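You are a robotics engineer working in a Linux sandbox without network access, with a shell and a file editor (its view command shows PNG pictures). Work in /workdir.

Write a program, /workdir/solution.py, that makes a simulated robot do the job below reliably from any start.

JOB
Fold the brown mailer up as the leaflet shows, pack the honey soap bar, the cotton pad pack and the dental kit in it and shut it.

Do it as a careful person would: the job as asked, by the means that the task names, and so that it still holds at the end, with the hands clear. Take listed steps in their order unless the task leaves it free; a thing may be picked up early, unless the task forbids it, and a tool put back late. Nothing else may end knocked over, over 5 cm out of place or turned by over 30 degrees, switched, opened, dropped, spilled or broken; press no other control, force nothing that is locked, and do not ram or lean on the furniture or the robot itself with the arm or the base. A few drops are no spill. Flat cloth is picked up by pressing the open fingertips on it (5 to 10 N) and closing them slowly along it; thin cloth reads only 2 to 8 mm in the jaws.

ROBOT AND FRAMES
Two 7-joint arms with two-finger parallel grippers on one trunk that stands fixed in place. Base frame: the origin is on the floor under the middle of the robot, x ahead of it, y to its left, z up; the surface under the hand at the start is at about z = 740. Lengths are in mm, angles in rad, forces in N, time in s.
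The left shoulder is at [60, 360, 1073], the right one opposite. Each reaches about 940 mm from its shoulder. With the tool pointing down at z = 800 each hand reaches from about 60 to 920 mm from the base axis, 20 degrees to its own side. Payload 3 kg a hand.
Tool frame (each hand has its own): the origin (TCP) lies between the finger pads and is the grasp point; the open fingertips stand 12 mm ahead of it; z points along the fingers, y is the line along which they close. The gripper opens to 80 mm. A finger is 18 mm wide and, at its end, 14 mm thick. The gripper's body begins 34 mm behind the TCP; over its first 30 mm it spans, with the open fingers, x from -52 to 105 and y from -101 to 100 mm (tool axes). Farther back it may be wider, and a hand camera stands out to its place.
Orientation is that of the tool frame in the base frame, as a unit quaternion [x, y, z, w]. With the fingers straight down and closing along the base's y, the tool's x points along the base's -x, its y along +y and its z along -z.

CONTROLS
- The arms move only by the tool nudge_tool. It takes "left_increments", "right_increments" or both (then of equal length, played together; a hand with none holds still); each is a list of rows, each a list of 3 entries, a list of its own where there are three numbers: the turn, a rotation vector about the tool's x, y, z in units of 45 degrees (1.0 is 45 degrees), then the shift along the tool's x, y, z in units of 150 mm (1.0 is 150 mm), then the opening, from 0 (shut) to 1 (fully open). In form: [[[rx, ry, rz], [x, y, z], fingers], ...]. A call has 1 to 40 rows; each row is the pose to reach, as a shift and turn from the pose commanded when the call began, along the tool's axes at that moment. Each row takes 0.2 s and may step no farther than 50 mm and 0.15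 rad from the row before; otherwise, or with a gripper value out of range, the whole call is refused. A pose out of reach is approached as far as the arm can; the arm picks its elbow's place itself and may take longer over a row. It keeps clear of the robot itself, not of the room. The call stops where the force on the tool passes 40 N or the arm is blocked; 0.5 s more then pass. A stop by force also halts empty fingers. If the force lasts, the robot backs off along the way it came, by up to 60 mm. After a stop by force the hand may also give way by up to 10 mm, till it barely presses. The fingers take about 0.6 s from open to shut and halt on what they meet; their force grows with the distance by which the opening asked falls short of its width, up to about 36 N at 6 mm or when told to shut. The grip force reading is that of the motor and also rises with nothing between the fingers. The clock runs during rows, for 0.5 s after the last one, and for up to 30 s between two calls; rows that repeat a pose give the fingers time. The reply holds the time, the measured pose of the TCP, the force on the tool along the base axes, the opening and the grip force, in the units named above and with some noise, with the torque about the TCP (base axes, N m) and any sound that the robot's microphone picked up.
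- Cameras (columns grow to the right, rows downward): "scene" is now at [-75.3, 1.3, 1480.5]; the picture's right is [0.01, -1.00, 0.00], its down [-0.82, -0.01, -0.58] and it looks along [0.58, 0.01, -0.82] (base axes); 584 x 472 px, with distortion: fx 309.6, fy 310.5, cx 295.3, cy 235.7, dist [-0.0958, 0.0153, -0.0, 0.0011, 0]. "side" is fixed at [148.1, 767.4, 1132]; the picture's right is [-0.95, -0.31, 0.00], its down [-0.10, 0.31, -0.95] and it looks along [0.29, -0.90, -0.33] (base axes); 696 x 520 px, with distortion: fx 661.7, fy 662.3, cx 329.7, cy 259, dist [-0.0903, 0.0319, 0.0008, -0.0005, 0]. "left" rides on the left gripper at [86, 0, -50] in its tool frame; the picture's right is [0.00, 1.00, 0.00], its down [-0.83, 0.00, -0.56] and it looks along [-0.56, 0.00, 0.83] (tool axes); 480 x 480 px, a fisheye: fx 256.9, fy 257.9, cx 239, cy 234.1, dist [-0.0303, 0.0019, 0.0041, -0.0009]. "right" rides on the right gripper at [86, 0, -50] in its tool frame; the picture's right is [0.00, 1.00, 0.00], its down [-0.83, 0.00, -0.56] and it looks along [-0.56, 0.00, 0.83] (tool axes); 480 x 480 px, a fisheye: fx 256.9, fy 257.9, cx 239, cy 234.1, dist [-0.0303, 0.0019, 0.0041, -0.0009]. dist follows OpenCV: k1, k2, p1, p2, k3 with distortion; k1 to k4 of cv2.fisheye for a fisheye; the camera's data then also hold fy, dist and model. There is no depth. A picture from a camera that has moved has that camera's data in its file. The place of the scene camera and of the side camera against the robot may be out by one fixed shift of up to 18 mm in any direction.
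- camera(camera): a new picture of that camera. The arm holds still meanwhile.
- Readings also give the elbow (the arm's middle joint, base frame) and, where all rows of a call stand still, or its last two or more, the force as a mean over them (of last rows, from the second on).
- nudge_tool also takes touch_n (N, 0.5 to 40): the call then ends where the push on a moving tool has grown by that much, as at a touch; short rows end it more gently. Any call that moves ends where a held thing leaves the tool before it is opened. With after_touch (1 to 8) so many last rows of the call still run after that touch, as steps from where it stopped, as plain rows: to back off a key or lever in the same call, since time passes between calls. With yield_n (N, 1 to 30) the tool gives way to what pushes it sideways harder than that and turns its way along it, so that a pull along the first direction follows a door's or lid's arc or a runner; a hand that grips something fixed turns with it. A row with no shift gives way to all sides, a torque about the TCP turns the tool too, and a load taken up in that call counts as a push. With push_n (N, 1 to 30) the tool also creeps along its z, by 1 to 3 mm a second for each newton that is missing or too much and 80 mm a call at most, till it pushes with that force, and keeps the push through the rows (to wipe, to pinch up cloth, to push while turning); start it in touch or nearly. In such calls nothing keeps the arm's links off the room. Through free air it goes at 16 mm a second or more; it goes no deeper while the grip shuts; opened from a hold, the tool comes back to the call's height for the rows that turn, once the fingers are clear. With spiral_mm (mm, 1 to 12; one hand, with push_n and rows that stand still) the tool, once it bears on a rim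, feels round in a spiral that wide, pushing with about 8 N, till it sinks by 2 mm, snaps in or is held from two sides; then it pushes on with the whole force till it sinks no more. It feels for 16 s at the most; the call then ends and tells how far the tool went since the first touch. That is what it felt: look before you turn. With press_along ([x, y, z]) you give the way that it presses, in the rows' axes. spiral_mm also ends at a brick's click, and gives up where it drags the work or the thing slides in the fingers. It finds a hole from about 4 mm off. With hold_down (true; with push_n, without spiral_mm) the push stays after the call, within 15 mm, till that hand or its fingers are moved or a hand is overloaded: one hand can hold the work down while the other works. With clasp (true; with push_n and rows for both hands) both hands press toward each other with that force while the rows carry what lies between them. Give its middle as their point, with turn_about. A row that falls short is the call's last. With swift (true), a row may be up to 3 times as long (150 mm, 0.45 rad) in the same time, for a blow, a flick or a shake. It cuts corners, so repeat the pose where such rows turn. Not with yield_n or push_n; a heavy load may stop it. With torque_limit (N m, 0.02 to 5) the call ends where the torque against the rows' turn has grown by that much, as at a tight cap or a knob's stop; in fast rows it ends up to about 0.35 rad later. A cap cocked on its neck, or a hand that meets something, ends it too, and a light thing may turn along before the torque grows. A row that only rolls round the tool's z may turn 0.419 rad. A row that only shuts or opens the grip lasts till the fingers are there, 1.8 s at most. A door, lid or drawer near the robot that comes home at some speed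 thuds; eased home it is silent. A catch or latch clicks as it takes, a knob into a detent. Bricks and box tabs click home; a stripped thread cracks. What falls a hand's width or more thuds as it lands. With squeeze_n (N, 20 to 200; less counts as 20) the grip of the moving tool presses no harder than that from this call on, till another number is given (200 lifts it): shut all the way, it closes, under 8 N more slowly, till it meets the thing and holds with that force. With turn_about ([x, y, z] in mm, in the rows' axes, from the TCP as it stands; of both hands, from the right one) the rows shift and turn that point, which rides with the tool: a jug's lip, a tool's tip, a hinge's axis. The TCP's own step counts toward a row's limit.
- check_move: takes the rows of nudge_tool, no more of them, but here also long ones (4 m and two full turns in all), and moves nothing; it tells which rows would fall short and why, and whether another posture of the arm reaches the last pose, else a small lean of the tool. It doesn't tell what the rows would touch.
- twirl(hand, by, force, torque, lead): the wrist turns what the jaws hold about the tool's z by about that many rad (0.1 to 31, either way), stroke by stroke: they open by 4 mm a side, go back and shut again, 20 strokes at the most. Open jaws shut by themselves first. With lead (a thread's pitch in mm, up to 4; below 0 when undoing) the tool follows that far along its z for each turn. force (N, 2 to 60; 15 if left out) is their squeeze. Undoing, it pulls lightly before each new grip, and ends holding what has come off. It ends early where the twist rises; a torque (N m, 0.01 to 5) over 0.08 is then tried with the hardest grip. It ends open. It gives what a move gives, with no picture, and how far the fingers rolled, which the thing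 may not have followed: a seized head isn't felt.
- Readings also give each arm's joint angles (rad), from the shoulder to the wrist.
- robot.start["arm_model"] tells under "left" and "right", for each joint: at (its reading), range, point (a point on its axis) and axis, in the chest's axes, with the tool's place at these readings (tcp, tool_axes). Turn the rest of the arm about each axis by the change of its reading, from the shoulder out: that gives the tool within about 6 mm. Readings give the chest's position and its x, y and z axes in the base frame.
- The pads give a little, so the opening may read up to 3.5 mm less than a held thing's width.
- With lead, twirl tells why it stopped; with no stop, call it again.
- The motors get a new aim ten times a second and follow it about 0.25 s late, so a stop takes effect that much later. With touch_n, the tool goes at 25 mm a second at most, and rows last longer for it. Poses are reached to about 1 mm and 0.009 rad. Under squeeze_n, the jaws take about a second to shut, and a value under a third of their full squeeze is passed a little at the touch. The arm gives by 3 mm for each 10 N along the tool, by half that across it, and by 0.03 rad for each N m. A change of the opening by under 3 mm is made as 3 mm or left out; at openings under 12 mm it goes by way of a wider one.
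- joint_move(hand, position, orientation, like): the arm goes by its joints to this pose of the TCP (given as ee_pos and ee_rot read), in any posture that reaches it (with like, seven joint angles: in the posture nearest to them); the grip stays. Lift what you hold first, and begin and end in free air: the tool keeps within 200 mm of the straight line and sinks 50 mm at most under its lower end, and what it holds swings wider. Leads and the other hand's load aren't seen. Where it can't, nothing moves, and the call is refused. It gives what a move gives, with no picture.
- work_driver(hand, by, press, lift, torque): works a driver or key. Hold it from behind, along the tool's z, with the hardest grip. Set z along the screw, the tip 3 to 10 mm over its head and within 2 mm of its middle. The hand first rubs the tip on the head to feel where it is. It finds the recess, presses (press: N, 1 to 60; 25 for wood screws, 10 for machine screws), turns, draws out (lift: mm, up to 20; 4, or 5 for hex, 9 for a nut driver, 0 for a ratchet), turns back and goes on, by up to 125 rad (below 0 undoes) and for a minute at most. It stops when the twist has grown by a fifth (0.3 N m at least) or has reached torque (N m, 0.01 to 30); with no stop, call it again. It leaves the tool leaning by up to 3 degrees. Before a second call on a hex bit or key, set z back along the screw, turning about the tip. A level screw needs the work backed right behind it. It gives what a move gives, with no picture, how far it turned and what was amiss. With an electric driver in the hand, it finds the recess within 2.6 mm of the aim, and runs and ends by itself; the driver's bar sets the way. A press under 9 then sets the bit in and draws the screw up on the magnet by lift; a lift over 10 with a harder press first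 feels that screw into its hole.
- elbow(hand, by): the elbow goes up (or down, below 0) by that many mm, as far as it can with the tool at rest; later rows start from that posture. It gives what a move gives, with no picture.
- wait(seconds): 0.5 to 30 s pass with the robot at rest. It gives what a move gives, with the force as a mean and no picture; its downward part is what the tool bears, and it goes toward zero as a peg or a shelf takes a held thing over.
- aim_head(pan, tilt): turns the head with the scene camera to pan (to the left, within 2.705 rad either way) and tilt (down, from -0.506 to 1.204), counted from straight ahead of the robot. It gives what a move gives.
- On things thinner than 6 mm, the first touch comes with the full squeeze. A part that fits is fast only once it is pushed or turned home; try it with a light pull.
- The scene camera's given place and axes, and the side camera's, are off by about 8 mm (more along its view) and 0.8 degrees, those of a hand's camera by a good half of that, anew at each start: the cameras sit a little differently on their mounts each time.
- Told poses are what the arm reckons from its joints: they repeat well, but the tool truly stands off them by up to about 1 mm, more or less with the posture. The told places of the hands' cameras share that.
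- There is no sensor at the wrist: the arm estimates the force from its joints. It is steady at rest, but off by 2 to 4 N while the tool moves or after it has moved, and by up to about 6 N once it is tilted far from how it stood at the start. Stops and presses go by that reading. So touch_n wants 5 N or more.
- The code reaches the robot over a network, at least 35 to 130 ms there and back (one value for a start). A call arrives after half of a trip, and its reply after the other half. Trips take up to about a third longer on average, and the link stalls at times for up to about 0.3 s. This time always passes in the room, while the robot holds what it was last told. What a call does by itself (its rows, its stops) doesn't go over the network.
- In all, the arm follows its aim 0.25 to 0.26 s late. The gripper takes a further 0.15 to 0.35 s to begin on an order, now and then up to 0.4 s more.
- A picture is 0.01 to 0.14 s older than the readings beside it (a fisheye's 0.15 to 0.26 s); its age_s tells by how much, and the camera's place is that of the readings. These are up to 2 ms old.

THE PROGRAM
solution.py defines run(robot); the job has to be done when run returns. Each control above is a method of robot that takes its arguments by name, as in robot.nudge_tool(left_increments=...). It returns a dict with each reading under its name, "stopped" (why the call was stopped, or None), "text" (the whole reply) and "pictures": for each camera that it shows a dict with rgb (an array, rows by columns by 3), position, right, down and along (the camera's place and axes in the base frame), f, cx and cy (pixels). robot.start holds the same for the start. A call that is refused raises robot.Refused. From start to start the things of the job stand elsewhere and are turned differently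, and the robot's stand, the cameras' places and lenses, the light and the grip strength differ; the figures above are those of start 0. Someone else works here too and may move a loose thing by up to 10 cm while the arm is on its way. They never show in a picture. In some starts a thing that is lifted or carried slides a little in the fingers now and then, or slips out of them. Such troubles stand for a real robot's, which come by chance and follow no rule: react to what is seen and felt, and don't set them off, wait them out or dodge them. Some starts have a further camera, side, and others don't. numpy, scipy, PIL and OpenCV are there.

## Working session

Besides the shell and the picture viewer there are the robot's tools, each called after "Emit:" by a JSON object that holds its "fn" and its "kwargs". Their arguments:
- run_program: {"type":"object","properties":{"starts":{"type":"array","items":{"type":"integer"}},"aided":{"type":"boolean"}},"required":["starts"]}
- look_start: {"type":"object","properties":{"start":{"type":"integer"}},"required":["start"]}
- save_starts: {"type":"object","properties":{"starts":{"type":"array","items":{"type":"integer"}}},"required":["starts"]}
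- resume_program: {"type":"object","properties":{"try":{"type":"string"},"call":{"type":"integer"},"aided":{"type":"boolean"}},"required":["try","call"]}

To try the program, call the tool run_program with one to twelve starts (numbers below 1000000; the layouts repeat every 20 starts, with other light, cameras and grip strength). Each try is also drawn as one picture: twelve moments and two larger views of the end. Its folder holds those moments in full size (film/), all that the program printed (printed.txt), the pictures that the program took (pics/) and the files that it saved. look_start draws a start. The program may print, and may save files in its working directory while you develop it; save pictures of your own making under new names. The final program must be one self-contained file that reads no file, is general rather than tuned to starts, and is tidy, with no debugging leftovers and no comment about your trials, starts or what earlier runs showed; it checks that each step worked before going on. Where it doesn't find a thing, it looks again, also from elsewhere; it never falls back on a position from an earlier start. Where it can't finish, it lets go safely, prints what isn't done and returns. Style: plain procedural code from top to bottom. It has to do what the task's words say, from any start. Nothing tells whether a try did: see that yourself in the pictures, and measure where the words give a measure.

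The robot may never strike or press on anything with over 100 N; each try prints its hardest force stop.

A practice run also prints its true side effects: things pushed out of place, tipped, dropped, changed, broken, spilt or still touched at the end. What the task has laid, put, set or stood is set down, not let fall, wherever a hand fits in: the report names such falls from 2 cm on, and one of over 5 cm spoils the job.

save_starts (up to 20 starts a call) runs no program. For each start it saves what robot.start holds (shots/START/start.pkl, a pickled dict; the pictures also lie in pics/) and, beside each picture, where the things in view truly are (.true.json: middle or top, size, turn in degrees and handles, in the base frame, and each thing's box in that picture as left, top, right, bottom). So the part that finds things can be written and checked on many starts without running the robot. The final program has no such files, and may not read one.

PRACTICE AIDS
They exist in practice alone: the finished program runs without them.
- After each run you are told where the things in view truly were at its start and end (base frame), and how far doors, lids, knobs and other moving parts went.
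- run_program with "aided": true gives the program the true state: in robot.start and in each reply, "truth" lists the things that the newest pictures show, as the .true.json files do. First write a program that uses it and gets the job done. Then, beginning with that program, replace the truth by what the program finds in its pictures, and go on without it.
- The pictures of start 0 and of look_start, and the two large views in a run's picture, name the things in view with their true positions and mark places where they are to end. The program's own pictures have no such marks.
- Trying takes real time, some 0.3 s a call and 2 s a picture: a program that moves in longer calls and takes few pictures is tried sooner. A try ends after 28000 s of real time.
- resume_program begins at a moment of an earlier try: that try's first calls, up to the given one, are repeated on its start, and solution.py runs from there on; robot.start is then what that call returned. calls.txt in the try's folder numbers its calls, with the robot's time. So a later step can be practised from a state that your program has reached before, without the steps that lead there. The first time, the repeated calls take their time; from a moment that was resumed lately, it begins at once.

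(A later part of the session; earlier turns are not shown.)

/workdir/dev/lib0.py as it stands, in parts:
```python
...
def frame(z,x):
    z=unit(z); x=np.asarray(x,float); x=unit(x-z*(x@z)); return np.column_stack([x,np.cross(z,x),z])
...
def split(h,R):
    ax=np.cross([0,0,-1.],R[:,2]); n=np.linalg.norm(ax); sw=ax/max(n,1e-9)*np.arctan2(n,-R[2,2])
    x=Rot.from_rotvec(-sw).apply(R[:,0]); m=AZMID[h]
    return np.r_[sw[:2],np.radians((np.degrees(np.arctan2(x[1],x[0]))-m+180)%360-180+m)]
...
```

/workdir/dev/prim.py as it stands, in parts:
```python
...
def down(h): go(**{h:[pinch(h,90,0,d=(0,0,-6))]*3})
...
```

```bash
mkdir -p /workdir/dev/src; cd /workdir/dev/src; cat > a_geometry.py <<'E'
"""Fold the brown mailer, pack the three goods in it and shut it.

Lengths are in mm and angles in degrees. Most poses are given in the mailer's frame: the origin lies
on the table under the middle of its floor, X points to its right, Y to the lid and Z up.
"""
import cv2
import numpy as np
from scipy.spatial.transform import Rotation

X, Y, Z = np.eye(3)
HANDS = ('left', 'right')
SIDE = {'left': -1, 'right': 1}
OTHER = {'left': 'right', 'right': 'left'}
SHOULDER = {'left': np.array([60., 360.]), 'right': np.array([60., -360.])}
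WRIST_MIDDLE = {'left': 82., 'right': 255.}     # the camera's bearing in the middle of the wrist's range

# What is known at present: the last reading, the poses asked for, the mailer's place and folds.
S = {}


class Stopped(Exception):
    """A move ended early, or a check in the course of a step failed."""


class Unfinished(Exception):
    """A step did not succeed in the tries that it is given."""


# ---------------------------------------------------------------- geometry

HALF = 1.5                                      # half the card's thickness
WALL_Y, SIDE_X, WALL_HEIGHT = 57.5, 98.3, 65.
LID_LENGTH, TUCK_LENGTH = 111.6, 58.5
LID_HINGE = np.array([0, WALL_Y, WALL_HEIGHT + HALF])
GOODS = {'honey soap bar': (66., 44., 18.), 'cotton pad pack': (58., 46., 17.), 'dental kit': (105., 28., 17.)}


def rx(angle):
    return Rotation.from_rotvec(np.radians(angle) * X).as_matrix()


def ry(angle):
    return Rotation.from_rotvec(np.radians(angle) * Y).as_matrix()


def rz(angle):
    return Rotation.from_rotvec(np.radians(angle) * Z).as_matrix()


def cos_sin(angle):
    return np.cos(np.radians(angle)), np.sin(np.radians(angle))


def wrap(angle, middle=0., period=360.):
    return (angle - middle + period / 2) % period - period / 2 + middle


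def axes_from(z, x):
    """Tool axes with the fingers along z and the camera toward x."""
    z = np.asarray(z, float) / np.linalg.norm(z)
    x = x - z * (x @ z)
    x = x / np.linalg.norm(x)
    return np.column_stack([x, np.cross(z, x), z])


def leaning(toward, lean=0.):
    """Fingers down, the camera on the side `toward` and the hand leaning that way."""
    return Rotation.from_rotvec(np.cross(Z, toward) * np.radians(lean)).as_matrix() @ axes_from(-Z, toward)


def outward(hand, swivel=0., lean=0., roll=0.):
    """Fingers down and the camera on the hand's own side, swivelled to the front; roll leans the hand inward."""
    s = SIDE[hand]
    return leaning(rz(-s * swivel) @ (s * X), lean) @ rx(s * roll)


def between(keys, parts):
    """Evenly spaced values from each key to the next, without the first key."""
    keys = np.array(keys, float)
    return [a + (b - a) * k / parts for a, b in zip(keys, keys[1:]) for k in range(1, parts + 1)]


def lid_edge(lid):
    """The middle of the crease between lid and tuck flap; the lid stands upright at 0 and is shut at 90."""
    return LID_HINGE + LID_LENGTH * (rx(lid) @ Z)
E
cat > b_motion.py <<'E'


# ---------------------------------------------------------------- moving the hands

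TIPS = (0, 0, 12)                               # between the fingertips, in the tool's frame
FLANK = (-9, 0, 12)                             # the fingertips' edge that faces away from the camera
PALM = -34


def measured(hand):
    reading = S['reading']
    return np.array(reading[hand + '_ee_pos'], float), Rotation.from_quat(reading[hand + '_ee_rot']).as_matrix()


def width(hand):
    return S['reading'][hand + '_gripper_width']


def mailer_frame(place=None):
    x, y, yaw = S['place'] if place is None else place
    return np.array([x, y, S['table']]), rz(yaw)


def at(point, axes, opening, spot=TIPS):
    """The pose that puts a spot of the tool on a point given in the mailer's frame."""
    origin, turn = mailer_frame()
    return origin + turn @ (np.asarray(point, float) - axes @ np.asarray(spot, float)), turn @ axes, opening


def shifted(hand, by, opening=None):
    """The pose last asked for, shifted along the mailer's axes."""
    position, axes, grip = S['aim'][hand]
    return position + mailer_frame()[1] @ np.asarray(by, float), axes, grip if opening is None else opening


def give(hand):
    """How far the hand is pushed off its aim, along the mailer's axes."""
    return mailer_frame()[1].T @ (measured(hand)[0] - S['aim'][hand][0])


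def swing_and_bearing(hand, axes):
    """Axes as a lean from the vertical and a bearing within the wrist's range, in radians."""
    pivot = np.cross(-Z, axes[:, 2])
    size = np.linalg.norm(pivot)
    swing = pivot / max(size, 1e-9) * np.arctan2(size, -axes[2, 2])
    camera = Rotation.from_rotvec(-swing).apply(axes[:, 0])
    bearing = wrap(np.degrees(np.arctan2(camera[1], camera[0])), WRIST_MIDDLE[hand])
    return np.array([swing[0], swing[1], np.radians(bearing)])


def rows_through(ways, step):
    """Short rows through the poses of one or both hands, slowing down toward the end."""
    now = {hand: S['aim'][hand] for hand in ways}
    rows = {hand: [] for hand in ways}
    count = max(len(way) for way in ways.values())
    for index in range(count):
        goal = {hand: way[min(index, len(way) - 1)] for hand, way in ways.items()}
        start = {hand: swing_and_bearing(hand, now[hand][1]) for hand in ways}
        turn = {hand: swing_and_bearing(hand, goal[hand][1]) - start[hand] for hand in ways}
        distance = max(np.linalg.norm(goal[hand][0] - now[hand][0]) for hand in ways)
        angle = max(np.linalg.norm(turn[hand][:2]) + abs(turn[hand][2]) for hand in ways)
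        parts = max(1, int(np.ceil(max(distance / step, angle / 0.14) - 1e-6)))
        shares = [k / parts for k in range(1, parts + 1)]
        if index == count - 1 and max(distance, 200 * angle) / parts > 12:
            shares = shares[:-1] + [1 - rest / parts for rest in (0.45, 0.17, 0.04, 0)]
        for hand in ways:
            position, _, opening = now[hand]
            for share in shares:
                swing = start[hand] + share * turn[hand]
                axes = Rotation.from_rotvec([*swing[:2], 0]).as_matrix() @ leaning(rz(np.degrees(swing[2])) @ X)
                rows[hand].append((position + share * (goal[hand][0] - position), axes,
                                   opening + share * (goal[hand][2] - opening)))
            now[hand] = rows[hand][-1]
    return rows


def increments(hand, rows):
    position, axes, _ = S['aim'][hand]
    return [[(Rotation.from_matrix(axes.T @ turned).as_rotvec() / (np.pi / 4)).tolist(),
             (axes.T @ (moved - position) / 150).tolist(), float(np.clip(opening / 80, 0, 1))]
            for moved, turned, opening in rows]


def note(reading):
    S['reading'] = reading
    S['clicks'] += sum(line.count('click') for line in reading['text'].split('\n') if line.startswith('heard'))
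    return reading


def move(ways, step=45., **options):
    """Take each hand named in `ways` through its poses. Returns whether an asked-for touch ended the move."""
    rows = rows_through({hand: way if isinstance(way, list) else [way] for hand, way in ways.items()}, step)
    done, total, resumed = 0, len(next(iter(rows.values()))), 0
    while done < total:
        part = {hand: rows[hand][done:done + 40] for hand in rows}
        reading = note(S['robot'].nudge_tool(
            **{hand + '_increments': increments(hand, part[hand]) for hand in part}, **options))
        S['aim'].update({hand: part[hand][-1] for hand in part})
        why = reading['stopped'] or ''
        for hand in HANDS:
            if why or f'{hand} hand out of reach' in reading['text']:
                position, axes = measured(hand)
                missed = max(np.linalg.norm(position - S['aim'][hand][0]),
                             150 * Rotation.from_matrix(axes.T @ S['aim'][hand][1]).magnitude())
                S['aim'][hand] = (position, axes, S['aim'][hand][2])
                if not why and missed > 12:
                    raise Stopped(f'the {hand} hand does not reach that far')
        if not why:
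            done += 40
        elif 'touch_n' in options and 'as much as' in why:
            return True
        elif 'left the tool' in why and not S['carrying'] and resumed < 6:
            # Card that slides between the fingertips while it is folded is reported as lost.
            hand, resumed = next(iter(part)), resumed + 1
            done += int(np.argmin([np.linalg.norm(row[0] - measured(hand)[0]) for row in part[hand]]))
        else:
            raise Stopped(why)
    return False


def set_fingers(hand, opening, rows=4, **options):
    move({hand: [shifted(hand, (0, 0, 0), opening)] * rows}, **options)


def wait(seconds):
    note(S['robot'].wait(seconds=seconds))


def touch_down(hand, reach):
    if not move({hand: shifted(hand, (0, 0, -reach))}, step=0.7, touch_n=5):
        raise Stopped('nothing is under the fingers')


def hold_down(hand, push, sideways=(0, 0)):
    """Press the card under the fingertips onto the table, without dragging it."""
    touch_down(hand, 14)
    move({hand: [shifted(hand, (0, 0, -push / 3.2))] * 3}, step=3)
    felt = mailer_frame()[1].T @ np.array(S['reading'][hand + '_wrist_force'])
    move({hand: [shifted(hand, (felt - (*sideways, push)) / (4, 4, 2.6))] * 3}, step=3)


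def parked(hand):
    """Above and beside the mailer, where the hand's camera sees it and no flap reaches."""
    origin, _ = mailer_frame()
    s = SIDE[hand]
    return origin + (-30, -s * 240, 282), leaning(rz(-s * 110) @ X), 80.


def settle(hand):
    """Undo the twist that an arm gathers in its spare joint and its wrist."""
    q = np.array(S['reading'][hand + '_joint angles'])
    if abs(q[2]) < 1.2 and abs(q[4]) < 1.6 and q[5] > 0:
        return
    like = [q[0] + q[2], 0., 0., q[3], 0., 0.8, q[6] + q[4]]
    position, axes, _ = S['aim'][hand]
    try:
        note(S['robot'].joint_move(hand=hand, position=position.tolist(), like=[float(v) for v in like],
                                   orientation=Rotation.from_matrix(axes).as_quat().tolist()))
    except S['robot'].Refused:
        return
    S['aim'][hand] = (*measured(hand), S['aim'][hand][2])


def park(*hands):
    move({hand: parked(hand) for hand in hands or HANDS})


def withdraw():
    """After a stop: let go of what is held and draw both hands back and up."""
    S['carrying'] = False
    for stage in range(3):
        for hand in HANDS:
            position, axes, _ = S['aim'][hand]
            if stage == 0:
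                way = [(position, axes, min(80., width(hand) + 24))] * 4
            elif stage == 1:
                way = (position - 70 * axes[:, 2], axes, S['aim'][hand][2])
            else:
                way = (np.array([*position[:2], max(position[2], S['table'] + 270)]), axes, S['aim'][hand][2])
            try:
                move({hand: way}, step=15)
            except Stopped:
                continue
E
cat > e_steps.py <<'E'


# ---------------------------------------------------------------- holding the mailer by its front wall

def wall_grip(hand, along=70., lean=20., side=None):
    return {'hand': hand, 'along': along, 'lean': lean, 'side': side or SIDE[hand]}


def pinch(grip, fold=90., opening=0., up=46., about=(0, 0, 0), turn=np.eye(3), shift=(0, 0, 0)):
    """The pose of a pinch on the front wall, with the whole mailer turned about a point and shifted."""
    (c, s), (upright, aslant) = cos_sin(fold), cos_sin(grip['lean'])
    along_wall, out = np.array([0, -c, s]), grip['side'] * X
    point = grip['along'] * out + (0, -WALL_Y, HALF) + up * along_wall
    axes = axes_from(-upright * along_wall - aslant * out, out)
    return at(about + turn @ (point - about) + shift, turn @ axes, opening, (0, 0, 0))


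def grasp_fold():
    return float(np.clip(S['fold']['front'] + 9, 78, 90))


def take_wall(grip):
    hand, fold = grip['hand'], grasp_fold()
    above = pinch(grip, fold, 56, up=115)
    move({hand: [(above[0] + 60 * Z, *above[1:]), above, pinch(grip, fold, 56)]})
    move({hand: [pinch(grip, fold)] * 4}, squeeze_n=200)
    if not 1.5 < width(hand) < 6:
        raise Stopped('the front wall is not between the fingers')
    move({hand: [pinch(grip, angle) for angle in between([fold, 90], 3)]})


def press_wall(grip, depth, fold=90.):
    move({grip['hand']: [pinch(grip, fold, shift=(0, 0, -depth))] * 3})


def release_wall(grip):
    fold = grasp_fold()
    move({grip['hand']: [pinch(grip, angle) for angle in between([90, fold], 2)]
          + [pinch(grip, fold, opening) for opening in (20, 40, 56, 56, 56)] + [pinch(grip, fold, 56, up=125)]})


def drag(grip, goal, outline):
    """Slide the mailer by its front wall to a new place, round whatever stands in the way."""
    way = []
    for place in route(S['place'], goal, outline):
        S['place'] = place
        way.append(pinch(grip))
    move({grip['hand']: way}, step=15)


# ---------------------------------------------------------------- front and back wall

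def folding_hand():
    return 'right' if -45 < wrap(S['place'][2]) < 100 else 'left'


def slide_needed():
    """The least shift of the flat mailer that brings its thumb notch within reach and onto the table."""
    shifts = np.array([(x, y, 0.) for x in range(-100, 101, 10) for y in range(-100, 101, 10)])
    places = S['place'] + shifts
    notch = spread(places, [(0, -135)])[:, 0]
    reach = np.linalg.norm(notch - SHOULDER[folding_hand()], axis=1)
    cost = (np.linalg.norm(shifts, axis=1) / 10 + np.maximum(reach - 750, 0) / 2
            + shortfall('inside', places, [(-60, -115), (60, -115)], 0)
            + shortfall('inside', places, [(0, 55)], 70) + shortfall('clear', places, FLAT_OUTLINE, 3))
    return shifts[np.argmin(cost)]


def slide_flat(trial):
    """Press on the flat mailer and stroke it along; it follows the fingertips about half way."""
    shift = slide_needed()
    hand = min(HANDS, key=lambda h: np.linalg.norm(S['place'][:2] - SHOULDER[h]))
    axes = mailer_frame()[1].T @ parked(hand)[1]
    stroke = mailer_frame()[1].T @ shift * min(2., 90 / np.linalg.norm(shift))
    start = np.array([0, 50, 0]) - stroke / 4
    move({hand: [at(start + 90 * Z, axes, 80), at(start + 10 * Z, axes, 80)]})
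    touch_down(hand, 12)
    move({hand: [shifted(hand, (0, 0, -3.5))] * 2})
    move({hand: [shifted(hand, stroke), shifted(hand, stroke + 60 * Z)]}, step=8)


def pry_front_wall(hand, across):
    """Push the shut fingers into the thumb notch and lift the wall's edge by friction."""
    upright, radius = leaning(-Y), WALL_HEIGHT + 3

    def on_edge(angle, lift=0.):
        point = rx(-angle) @ (0, -radius, lift + 0.7 - HALF) + (across, -WALL_Y, HALF)
        return at(point, upright, 0, FLANK)

    move({hand: on_edge(0)}, step=3)
    radius -= 6
    for _ in range(5):
        move({hand: [on_edge(0)] * 3}, step=1.2)
        missing = 3.5 + give(hand)[1]
        if missing < 0.4:
            break
        radius -= min(1.2 * missing, 2.5)
    move({hand: [on_edge(angle) for angle in between([0, 12], 3)]}, step=2)
    move({hand: [on_edge(angle) for angle in between([12, 56], 18)]}, step=5)


def fold_front_wall(trial):
    folder = folding_hand()
    holder = OTHER[folder]
    upright, slanted, across = leaning(-Y), leaning(-Y, 25), (2., 4., 0., 3.)[trial]

    def behind_wall(angle, gap=0.):
        edge = rx(-angle) @ (0, -WALL_HEIGHT, -HALF) + (0, -WALL_Y, HALF)
        past = slanted[:, 2] if angle < 65 else rx(-angle) @ Y
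        return at(edge + 10 * past - gap * Y, slanted, 0, FLANK)

    move({folder: [at((0, -95, 120), upright, 0), at((0, -95, 9), upright, 0)]})
    touch_down(folder, 12)
    position, axes = measured(folder)
    S['table'] = (position + axes @ TIPS)[2] - 2 * HALF - 0.4
    move({folder: [at((0, -95, 12), upright, 0), at((across, -139, 12), upright, 0)]}, step=15)
    brace = leaning(rz(-np.clip(wrap(S['place'][2]) + 75, 0, 25) * (holder == 'right')) @ Y, 30)
    move({holder: [at((0, 27, 150), brace, 70), at((0, 27, 14), brace, 70)]})
    hold_down(holder, 18, (0, 3))
    pry_front_wall(folder, across)
    move({folder: [shifted(folder, (0, -30, 0)), behind_wall(22, 10)]})
    move({folder: [behind_wall(angle) for angle in range(22, 123, 5)]})
    wait(8)
    move({folder: [behind_wall(angle) for angle in range(120, 55, -10)]
          + [behind_wall(55, 15), at((0, -150, 170), leaning(-Y, 10), 0)]})
    move({holder: shifted(holder, (0, 20, 130))})


def turn_mailer(trial):
    """Bring a mailer that lies far round into the working place."""
    goal = best_place('sides')
    turn = wrap(goal[2] - S['place'][2])

    def strain(grip):
        bearing = wrap(S['place'][2] + (90 - 90 * grip['side']), WRIST_MIDDLE[grip['hand']])
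        twist = max(abs(bearing + share * turn - WRIST_MIDDLE[grip['hand']]) for share in (0, 1))
        return np.linalg.norm(pinch(grip)[0][:2] - SHOULDER[grip['hand']]) + 20 * max(twist - 125, 0)

    grip = min((wall_grip(hand, 30, 0, side) for hand in HANDS for side in (-1, 1)), key=strain)
    move({OTHER[grip['hand']]: shifted(OTHER[grip['hand']], (0, 0, 60))})
    take_wall(grip)
    drag(grip, goal, WALLED_OUTLINE)
    release_wall(grip)


def fold_back_wall(trial):
    """Hold the back wall on the table and swing the floor over it, which creases the wall past upright."""
    grip, brace = wall_grip('left'), ry(14) @ leaning(Y, 26)
    hinge = np.array([0, WALL_Y, HALF])

    def swung(angle, squeeze):
        return pinch(grip, max(90, angle - 38) - angle, about=hinge, turn=rx(-angle), shift=squeeze * rx(-angle) @ Y)

    take_wall(grip)
    drag(grip, best_place('swing'), WALLED_OUTLINE)
    move({'right': [at((120, 108, 150), brace, 0), at((65, 108, 40), brace, 0), at((65, 108, 16), brace, 0)]})
    hold_down('right', 20)
    try:
        move({'left': [swung(angle, np.clip((angle - 60) / 15, 0, 2)) for angle in range(3, 109, 3)]})
        move({'right': [shifted('right', (0, 5, 12)), shifted('right', (20, 25, 30)),
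                        at((290, 150, 80), leaning(Y, 20), 0)]})
        move({'left': [swung(angle, 2) for angle in between([108, 141], 12)]})
        wait(10)
    finally:
        reached = min(range(0, 142, 3), key=lambda a: np.linalg.norm(swung(a, 0)[0] - measured('left')[0]))
        move({'left': [swung(angle, -2 * (70 < angle < 110)) for angle in between([reached, 0], 30)]})
    # The swing has bent the front wall outward, so it is creased once more.
    move({'left': [pinch(grip, angle) for angle in between([90, 118], 8)], 'right': shifted('right', (0, 0, 20))})
    wait(8)
    move({'left': [pinch(grip, angle) for angle in between([118, 90], 5)]})
    move({'right': at((330, 60, 220), outward('right', 0), 80)})
    drag(grip, best_place('sides'), WALLED_OUTLINE)
    release_wall(grip)


# ---------------------------------------------------------------- ears and side walls

def inner_finger(hand, x, y, z, lean=0., opening=80., roll=0., depth=7.):
    """Fingers that close across the mailer, with the tip of the one nearer its middle at this point."""
    s = SIDE[hand]
    return at((s * x, y, z), outward(hand, 90, lean, roll), opening, (0, s * (opening / 2 + depth), 12))


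def rear_finger(hand, x, y, z, lean):
    """Open fingers that close along the mailer, with the pad of the rear one at this point."""
    s = SIDE[hand]
    return at((s * x, y, z), outward(hand, 0, lean), 80, (0, -s * 40, 12))


def fold_front_ear(hand):
    move({hand: [inner_finger(hand, 160, -90, 130), inner_finger(hand, 134, -85, 32)]})
    move({hand: [inner_finger(hand, x, y, 32) for x, y in ((134, -45), (125, -30), (105, -28), (75, -28), (65, -30))]},
         step=10)
    wait(5)
    move({hand: [inner_finger(hand, 90, -28, 32), inner_finger(hand, 135, -28, 32), inner_finger(hand, 180, 0, 110)]},
         step=20)


def fold_back_ear(hand):
    """Start the ear from behind, under the lid's wing, then change fingers and sweep it round."""
    wall = WALL_Y + 38 / np.tan(np.radians(S['fold']['back']))
    if S['fold'][hand + ' back ear'] < 20:
        move({hand: [rear_finger(hand, x, wall + 16, z, 28) for x, z in ((190, 110), (182, 40), (139, 40))]})
        move({hand: [rear_finger(hand, x, y, 40, 28) for x, y in ((139, 55), (134, 42), (127, 31), (121, 25))]}, step=8)
        wait(4)
        move({hand: [rear_finger(hand, *point, 28)
                     for point in ((134, 42, 40), (146, 60, 40), (185, 68, 46), (200, 60, 95))]}, step=20)
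    move({hand: [inner_finger(hand, 180, wall - 6, 90, 24), inner_finger(hand, 168, wall - 5, 36, 24)]})
    sweep = ((147, 7), (135, 19), (120, 29), (100, 34), (75, 31), (60, 25))
    move({hand: [inner_finger(hand, x, wall - ahead, 36, 22) for x, ahead in sweep]}, step=10)
    wait(7)
    move({hand: [inner_finger(hand, 90, wall - 35, 36, 22), inner_finger(hand, 135, wall - 35, 36, 22),
                 inner_finger(hand, 180, 10, 110, 10)]}, step=20)


def ears_folded(hand):
    return min(S['fold'][f'{hand} {end} ear'] for end in ('front', 'back')) > 72


def fold_ears(trial, hand):
    grip = wall_grip(OTHER[hand])
    take_wall(grip)
    press_wall(grip, 6)
    if S['fold'][hand + ' front ear'] <= 72:
        fold_front_ear(hand)
    if S['fold'][hand + ' back ear'] <= 72:
        fold_back_ear(hand)
    release_wall(grip)


def crease_side(trial, hand):
    """Roll the mailer onto its side flap, which then stands off the table."""
    grip, s = wall_grip(hand, 60, -10), SIDE[hand]

    def rolled(angle):
        return pinch(grip, about=np.array([s * SIDE_X, 0, HALF]), turn=ry(s * angle),
                     shift=(0, 0, -2 * np.clip((angle - 30) / 20, 0, 1)))

    take_wall(grip)
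    move({hand: [rolled(angle) for angle in between([0, 60], 20)]})
    wait(5)
    move({hand: [rolled(angle) for angle in between([60, 0], 12)]})
    release_wall(grip)


def clamp_ears(hand):
    """Draw the back wall upright with the palm on its ear, then pinch the tips of both ears together."""
    s = SIDE[hand]

    def on_ear(back, lift, opening=40.):
        point = rx(back) @ (0, 54.2, 40.5) + (s * 98, WALL_Y - 17, HALF + lift)
        return at(point, outward(hand, 90), opening, (0, 0, PALM))

    first = S['fold']['back'] - 4
    move({hand: [at((s * 200, 0, 130), outward(hand, 90), 40), at((s * 98, 15, 85), outward(hand, 90), 40),
                 on_ear(first, 6)]})
    move({hand: [on_ear(first, -3.5)] * 2}, step=2)
    move({hand: [on_ear(back, -3.5) for back in between([first, 91], 10)]}, step=3)
    move({hand: [on_ear(90, -5, 0)] * 5}, squeeze_n=200)
    if not 1.5 < width(hand) < 9:
        raise Stopped('the ears are not between the fingers')


def release_ears(hand):
    s = SIDE[hand]
    move({hand: [shifted(hand, (0, 0, 5), opening) for opening in (15, 30, 40, 40, 40)]
          + [shifted(hand, (0, 0, 20), 40), shifted(hand, (s * 50, 0, 85), 40)]})


def roll_side(hand):
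    """Lift the side flap by its edge and fold it over the ears with the back of a finger."""
    def finger(x, z, opening=80., roll=-15.):
        return inner_finger(hand, x, -8, z, 0, opening, roll, 13)

    def under_edge(angle, gap=0.):
        c, s = cos_sin(angle)
        share = np.clip((angle - 30) / 30, 0, 1)
        return finger(SIDE_X + 134 * c + gap, HALF + 134 * s - 12 - max(angle - 30, 0) / 4, 50 + 30 * share,
                      -8 - 7 * share)

    first = min(S['fold'][hand + ' wall'], 60)
    move({hand: [finger(270, 170, 50, -8), under_edge(first, 25), under_edge(first, 3)]})
    move({hand: [under_edge(angle) for angle in between([first, 88], 9)]}, step=10)
    move({hand: [finger(x, z) for x, z in ((80, 102), (66, 95), (56, 84), (56, 30))]}, step=5)
    move({hand: [finger(62, 28, 60), finger(68, 27, 40), finger(70, 27, 28), finger(70, 27, 28)]}, step=4)


def lock_side(hand):
    """Squeeze the double wall and press on its top till the tabs click into their slots."""
    def astride(z, opening):
        return at((SIDE[hand] * 95, -8, z), outward(hand, 90), opening)

    clicks = S['clicks']
    move({hand: [astride(25, 24)] * 2}, step=4)
    for _ in range(3):
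        for _ in range(6):
            move({hand: [astride(25, 0)] * 5}, squeeze_n=200)
            if width(hand) < 12:
                break
            # The pad grips the inner wall's edge; opening a little lets it slide down.
            move({hand: [astride(25, width(hand) + 5)] * 3})
        move({hand: [astride(25, 20)] * 4})
        move({hand: [astride(17, 20)] * 8}, step=2)
        move({hand: astride(25, 20)}, step=4)
        if S['clicks'] > clicks:
            S['locked'].add(hand)
            break
    move({hand: [astride(26, 48)] * 3 + [astride(110, 48)]})


def fold_side(trial, hand):
    holder = OTHER[hand]
    if holder in S['locked']:
        grip = wall_grip(holder, 60)
        take_wall(grip)
        press_wall(grip, 6, 89)
        roll_side(hand)
        release_wall(grip)
    else:
        grip = wall_grip(hand, 70, 15)
        take_wall(grip)
        press_wall(grip, 3, 91)
        clamp_ears(holder)
        release_wall(grip)
        roll_side(hand)
        release_ears(holder)
    park(holder)
    lock_side(hand)


# ---------------------------------------------------------------- lid, wings and tuck flap

def tuck_pinch(hand, across, lid, tilt, opening, up=33., lean=0.):
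    """A pinch on the tuck flap, which then points `tilt` forward from the vertical."""
    point = lid_edge(lid) + across * X + up * (rx(tilt) @ Z)
    return at(point, rx(tilt) @ outward(hand, 0, lean), opening, (0, 0, 0))


def take_tuck(hand, across, lid, tilt, lean=0.):
    move({hand: [tuck_pinch(hand, across + 50 * SIDE[hand], lid, tilt, 70, 120, lean),
                 tuck_pinch(hand, across, lid, tilt, 70, 90, lean), tuck_pinch(hand, across, lid, tilt, 70, lean=lean)]})
    set_fingers(hand, 0, 5, squeeze_n=200)
    if not 1.5 < width(hand) < 6:
        raise Stopped('the tuck flap is not between the fingers')


def release_tuck(hand):
    position, axes, _ = S['aim'][hand]
    move({hand: [(position, axes, opening) for opening in (30, 70, 70, 70)] + [(position - 75 * axes[:, 2], axes, 70)]})


def bend_lid_back(trial):
    """Bend the lid back, out of the way of the packing hand; that also creases the tuck flap."""
    grip = wall_grip('left', 60)
    lid, tilt = S['fold']['lid'], S['fold']['lid'] + S['fold']['tuck']
    take_wall(grip)
    drag(grip, best_place('lid'), BOX_OUTLINE)
    press_wall(grip, 5, 89)
    take_tuck('right', 45, lid, tilt)
    move({'right': [tuck_pinch('right', 45, *key, 0) for key in between([(lid, tilt), (-76, 16)], 20)]})
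    wait(8)
    move({'right': [tuck_pinch('right', 45, *key, 0) for key in between([(-76, 16), (-43, 10)], 7)]})
    release_tuck('right')
    release_wall(grip)


def fold_wing(trial, hand):
    """One hand holds the lid by its tuck flap, the other sweeps the wing round with a finger."""
    holder, s, lid = OTHER[hand], SIDE[hand], S['fold']['lid']

    def finger(x, y, swivel=0., z=128.):
        point = LID_HINGE + rx(lid) @ ((s * x, y, z) - LID_HINGE)
        return at(point, rx(lid) @ outward(hand, swivel, 78), 80, (0, -s * 40, 12))

    sweep = [(125, 58), (120, 40), (107, 24), (89, 14, 3), (68, 13, 6), (55, 24, 6), (53, 27.5 + 3 * trial, 6)]
    take_tuck(holder, s * 52, lid, -4, 5)
    move({hand: [finger(260, 60, 0, 240), finger(200, 85), finger(127, 80)]})
    move({hand: [finger(*key) for key in sweep]}, step=6)
    wait(8)
    move({hand: [finger(*key) for key in sweep[-2:2:-1]] + [finger(130, 5), finger(230, 5)]}, step=15)
    release_tuck(holder)
    move({hand: finger(270, 30, 0, 230), holder: shifted(holder, (-s * 90, 0, 20))})


def raise_lid(trial):
    """Crease the tuck flap with the palm and bring the lid forward, while the left hand stops the box."""
    lid, tuck = S['fold']['lid'], S['fold']['tuck']
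    ceiling = lid_edge(0)[2] + 3

    def stop(y, z):
        return at((0, y, z), outward('left', 90, 38), 70, FLANK)

    def palm(point, ahead, tilt):
        """The palm on a point that lies `ahead` of the rear finger."""
        return at(point, rx(tilt) @ outward('right'), 80, (0, ahead - 40, PALM))

    def cupped(angle):
        if angle < 0:
            return palm(lid_edge(angle) + 3 * Z, HALF, min(0, (angle + 10) / 5))
        behind = (ceiling - 46 - LID_HINGE[2]) * np.tan(np.radians(angle))
        return palm((0, WALL_Y - behind, ceiling), HALF, 0)

    tip = lid_edge(lid) + TUCK_LENGTH * (rx(lid + tuck) @ Z)
    flat = lid_edge(-30) + TUCK_LENGTH * (rx(86) @ Z)
    move({'right': [palm(tip + 70 * Z, 60, -15), palm(tip + 10 * Z, 60, -15)],
          'left': [stop(-150, 150), stop(-100, 50), stop(-61, 45)]})
    move({'right': [palm(tip + share * (flat - tip) + HALF * Z, 60, 11 * share - 15) for share in (0.2, 0.5, 0.8, 1)]},
         step=4)
    wait(8)
    move({'right': [cupped(angle) for angle in between([-30, 26], 20)]}, step=6)
    wait(8)
    move({'right': [cupped(angle) for angle in between([26, 0], 6)]}, step=8)
    move({'right': [shifted('right', (0, 20, 12)), shifted('right', (0, 25, 90))],
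          'left': [stop(-100, 50), stop(-160, 140)]}, step=15)


def shut_lid(trial):
    """Hold lid and tuck flap as a V between the fingertips and swing them in till the flap is behind the wall."""
    lid, tuck = S['fold']['lid'], S['fold']['tuck']

    def on_tuck(lid, tuck, tilt, opening, gap=0.):
        point = lid_edge(lid) + rx(lid + tuck) @ (0, HALF + gap, 38)
        return at(point, rx(tilt) @ outward('right'), opening, (0, opening / 2, 12))

    def on_lid(lid, tilt, opening, gap=0.):
        point = LID_HINGE + rx(lid) @ (0, HALF + gap, LID_LENGTH - 38)
        return at(point, rx(tilt) @ outward('right'), opening, (0, -opening / 2, 12))

    tilt = min(lid + tuck - 104, -22)
    ahead = max(lid, 18)
    move({'right': [on_tuck(lid, tuck, -10, 80, 80), on_tuck(lid, tuck, tilt, 80, 40), on_tuck(lid, tuck, tilt, 80, 6)]})
    keys = [(lid, tuck, tilt, 80), (ahead + 2, max(tuck, 90), ahead - 40, 80), (ahead + 8, 112, ahead - 26, 70),
            (ahead + 10, 112, ahead - 24, 47), (48, 112, 14, 47), (66, 112, 32, 47)]
    move({'right': [on_tuck(*key) for key in between(keys, 6)]}, step=6)
    move({'right': [on_lid(66, 32, opening) for opening in (52, 60, 70, 80, 80)]})
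    move({'right': [on_lid(*key, 80) for key in between([(66, 32), (78, 16)], 6)]}, step=4)
    move({'right': [on_lid(*key, 80) for key in between([(78, 16), (90, 8)], 6)]}, step=2, touch_n=12)
    move({'right': [shifted('right', (0, 0, 12)), shifted('right', (0, 0, 90))]}, step=10)


def press_lid(trial):
    axes = outward('right', 90)
    move({'right': [at((0, -42, 160), axes, 60), at((0, -42, lid_edge(S['fold']['lid'])[2] + 10), axes, 60)]})
    move({'right': at((0, -42, LID_HINGE[2] - 5 - 3 * trial), axes, 60)}, step=1.5, touch_n=12 + 6 * trial)
    move({'right': [shifted('right', (0, 0, 12)), shifted('right', (0, 0, 90))]}, step=10)
E
```

```text
(no output)
```

```bash
cd /workdir; ls; ls dev dev/src
```

```text
__pycache__
dev
pics
runs
shots
solution.py
start0
dev:
cam.py
exp010.py
geom_truth.py
hd.py
kin.py
last.sh
last2.sh
lib0.py
main_exp.py
mk.sh
model.py
mont.py
prim.py
src

dev/src:
a_geometry.py
b_motion.py
e_steps.py
# NOTES (dev only)
Box frame: origin base centre on table, X box right, Y to lid, truth yaw = direction of X. Card 3 thick. Table z=740.
Hinges: front/back wall Y=-+57.5 (65 high); ears X=+-95 (to 148); outer wall X=+-98.3, top 163.3, inner 170.1 (to 232, tabs 235); lid Y=122.4; wings X=+-87 (to 141); tuck Y=234 (to 292)
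Leaflet: 2 front+back up, 3 ears, 4 sides up, 5 roll inner, 6 wings+tuck, 7 shut (tuck inside front wall)
Hand: body x+-20..32,y+-101,z-34..-100; black box x-52..-30,y+-16,z-50..-88; camera x75..105,y+-12,z-50..-88
Starts 7, 9, 12: blank turned far. Items: soap 66x44x18 yellow, pads 58x46x17 pink, dental 105x28x17 teal; inside zone 152x88
dev/: cam.py (project/rect), mont.py (montage), lib0.py (motion)
Facts: rows that fall short reset commanded pose to reached one (text has 'out of reach'). Force stop resets BOTH hands' commands. touch at step 2mm/row on table gave 40N stop -> go slower. Press stiffness ~2N/mm.
Right hand can't go low within ~270mm of its shoulder axis. Left stretched at ~(620,-170). Two vertical hands >=200mm apart.
Experiments: cat dev/lib0.py + main(robot) > solution.py ; dev/last.sh prints log. truth in every reply (16 things only).
Run 007: friction lift of flat edge WORKS (closed vertical finger side face, tip z~1, preload>=2mm; lateral stiffness 2.3N/mm) but holder must press the BASE panel itself (else weakest crease bends). push_n+hold_down holds well. touch step .7mm/row, touch_n 5 OK.
Ideas: gripping a raised panel & turning about its hinge needs no holder (table reacts). Side wall roll: pinch double wall to click. Tuck flap must be >=106deg to enter. Dental kit along X needs lid bent back (test range).
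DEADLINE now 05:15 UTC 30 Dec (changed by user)
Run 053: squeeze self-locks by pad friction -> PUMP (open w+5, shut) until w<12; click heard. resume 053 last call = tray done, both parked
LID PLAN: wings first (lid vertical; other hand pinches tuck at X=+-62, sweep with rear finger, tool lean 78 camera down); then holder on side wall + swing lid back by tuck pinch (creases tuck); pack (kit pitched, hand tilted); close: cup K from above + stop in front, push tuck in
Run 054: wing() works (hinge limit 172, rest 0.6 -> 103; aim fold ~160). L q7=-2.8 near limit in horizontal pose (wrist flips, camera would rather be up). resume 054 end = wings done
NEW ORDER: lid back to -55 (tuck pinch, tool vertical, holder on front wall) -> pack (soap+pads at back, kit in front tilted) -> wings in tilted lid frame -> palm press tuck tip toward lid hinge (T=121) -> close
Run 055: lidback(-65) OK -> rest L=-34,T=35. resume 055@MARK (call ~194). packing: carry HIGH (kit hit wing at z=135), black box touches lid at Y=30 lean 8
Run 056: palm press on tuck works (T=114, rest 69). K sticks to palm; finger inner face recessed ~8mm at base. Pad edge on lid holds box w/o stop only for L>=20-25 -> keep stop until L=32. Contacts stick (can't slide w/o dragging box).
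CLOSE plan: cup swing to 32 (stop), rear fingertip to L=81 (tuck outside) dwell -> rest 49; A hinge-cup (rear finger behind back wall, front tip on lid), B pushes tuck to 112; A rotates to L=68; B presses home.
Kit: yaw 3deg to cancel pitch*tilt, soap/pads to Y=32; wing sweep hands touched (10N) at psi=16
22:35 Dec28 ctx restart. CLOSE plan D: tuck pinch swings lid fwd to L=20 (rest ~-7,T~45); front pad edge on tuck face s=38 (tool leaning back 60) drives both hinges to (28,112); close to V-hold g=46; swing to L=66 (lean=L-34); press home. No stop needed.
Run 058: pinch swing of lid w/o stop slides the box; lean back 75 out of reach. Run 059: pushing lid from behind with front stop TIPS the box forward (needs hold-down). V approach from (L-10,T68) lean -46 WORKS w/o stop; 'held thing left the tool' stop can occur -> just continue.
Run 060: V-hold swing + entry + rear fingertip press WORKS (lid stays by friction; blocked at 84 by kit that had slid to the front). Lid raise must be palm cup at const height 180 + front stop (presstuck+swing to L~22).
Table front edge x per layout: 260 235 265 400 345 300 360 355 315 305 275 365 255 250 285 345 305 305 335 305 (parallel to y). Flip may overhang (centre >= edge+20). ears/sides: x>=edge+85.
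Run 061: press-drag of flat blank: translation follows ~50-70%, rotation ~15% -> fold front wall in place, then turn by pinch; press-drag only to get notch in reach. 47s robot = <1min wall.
```

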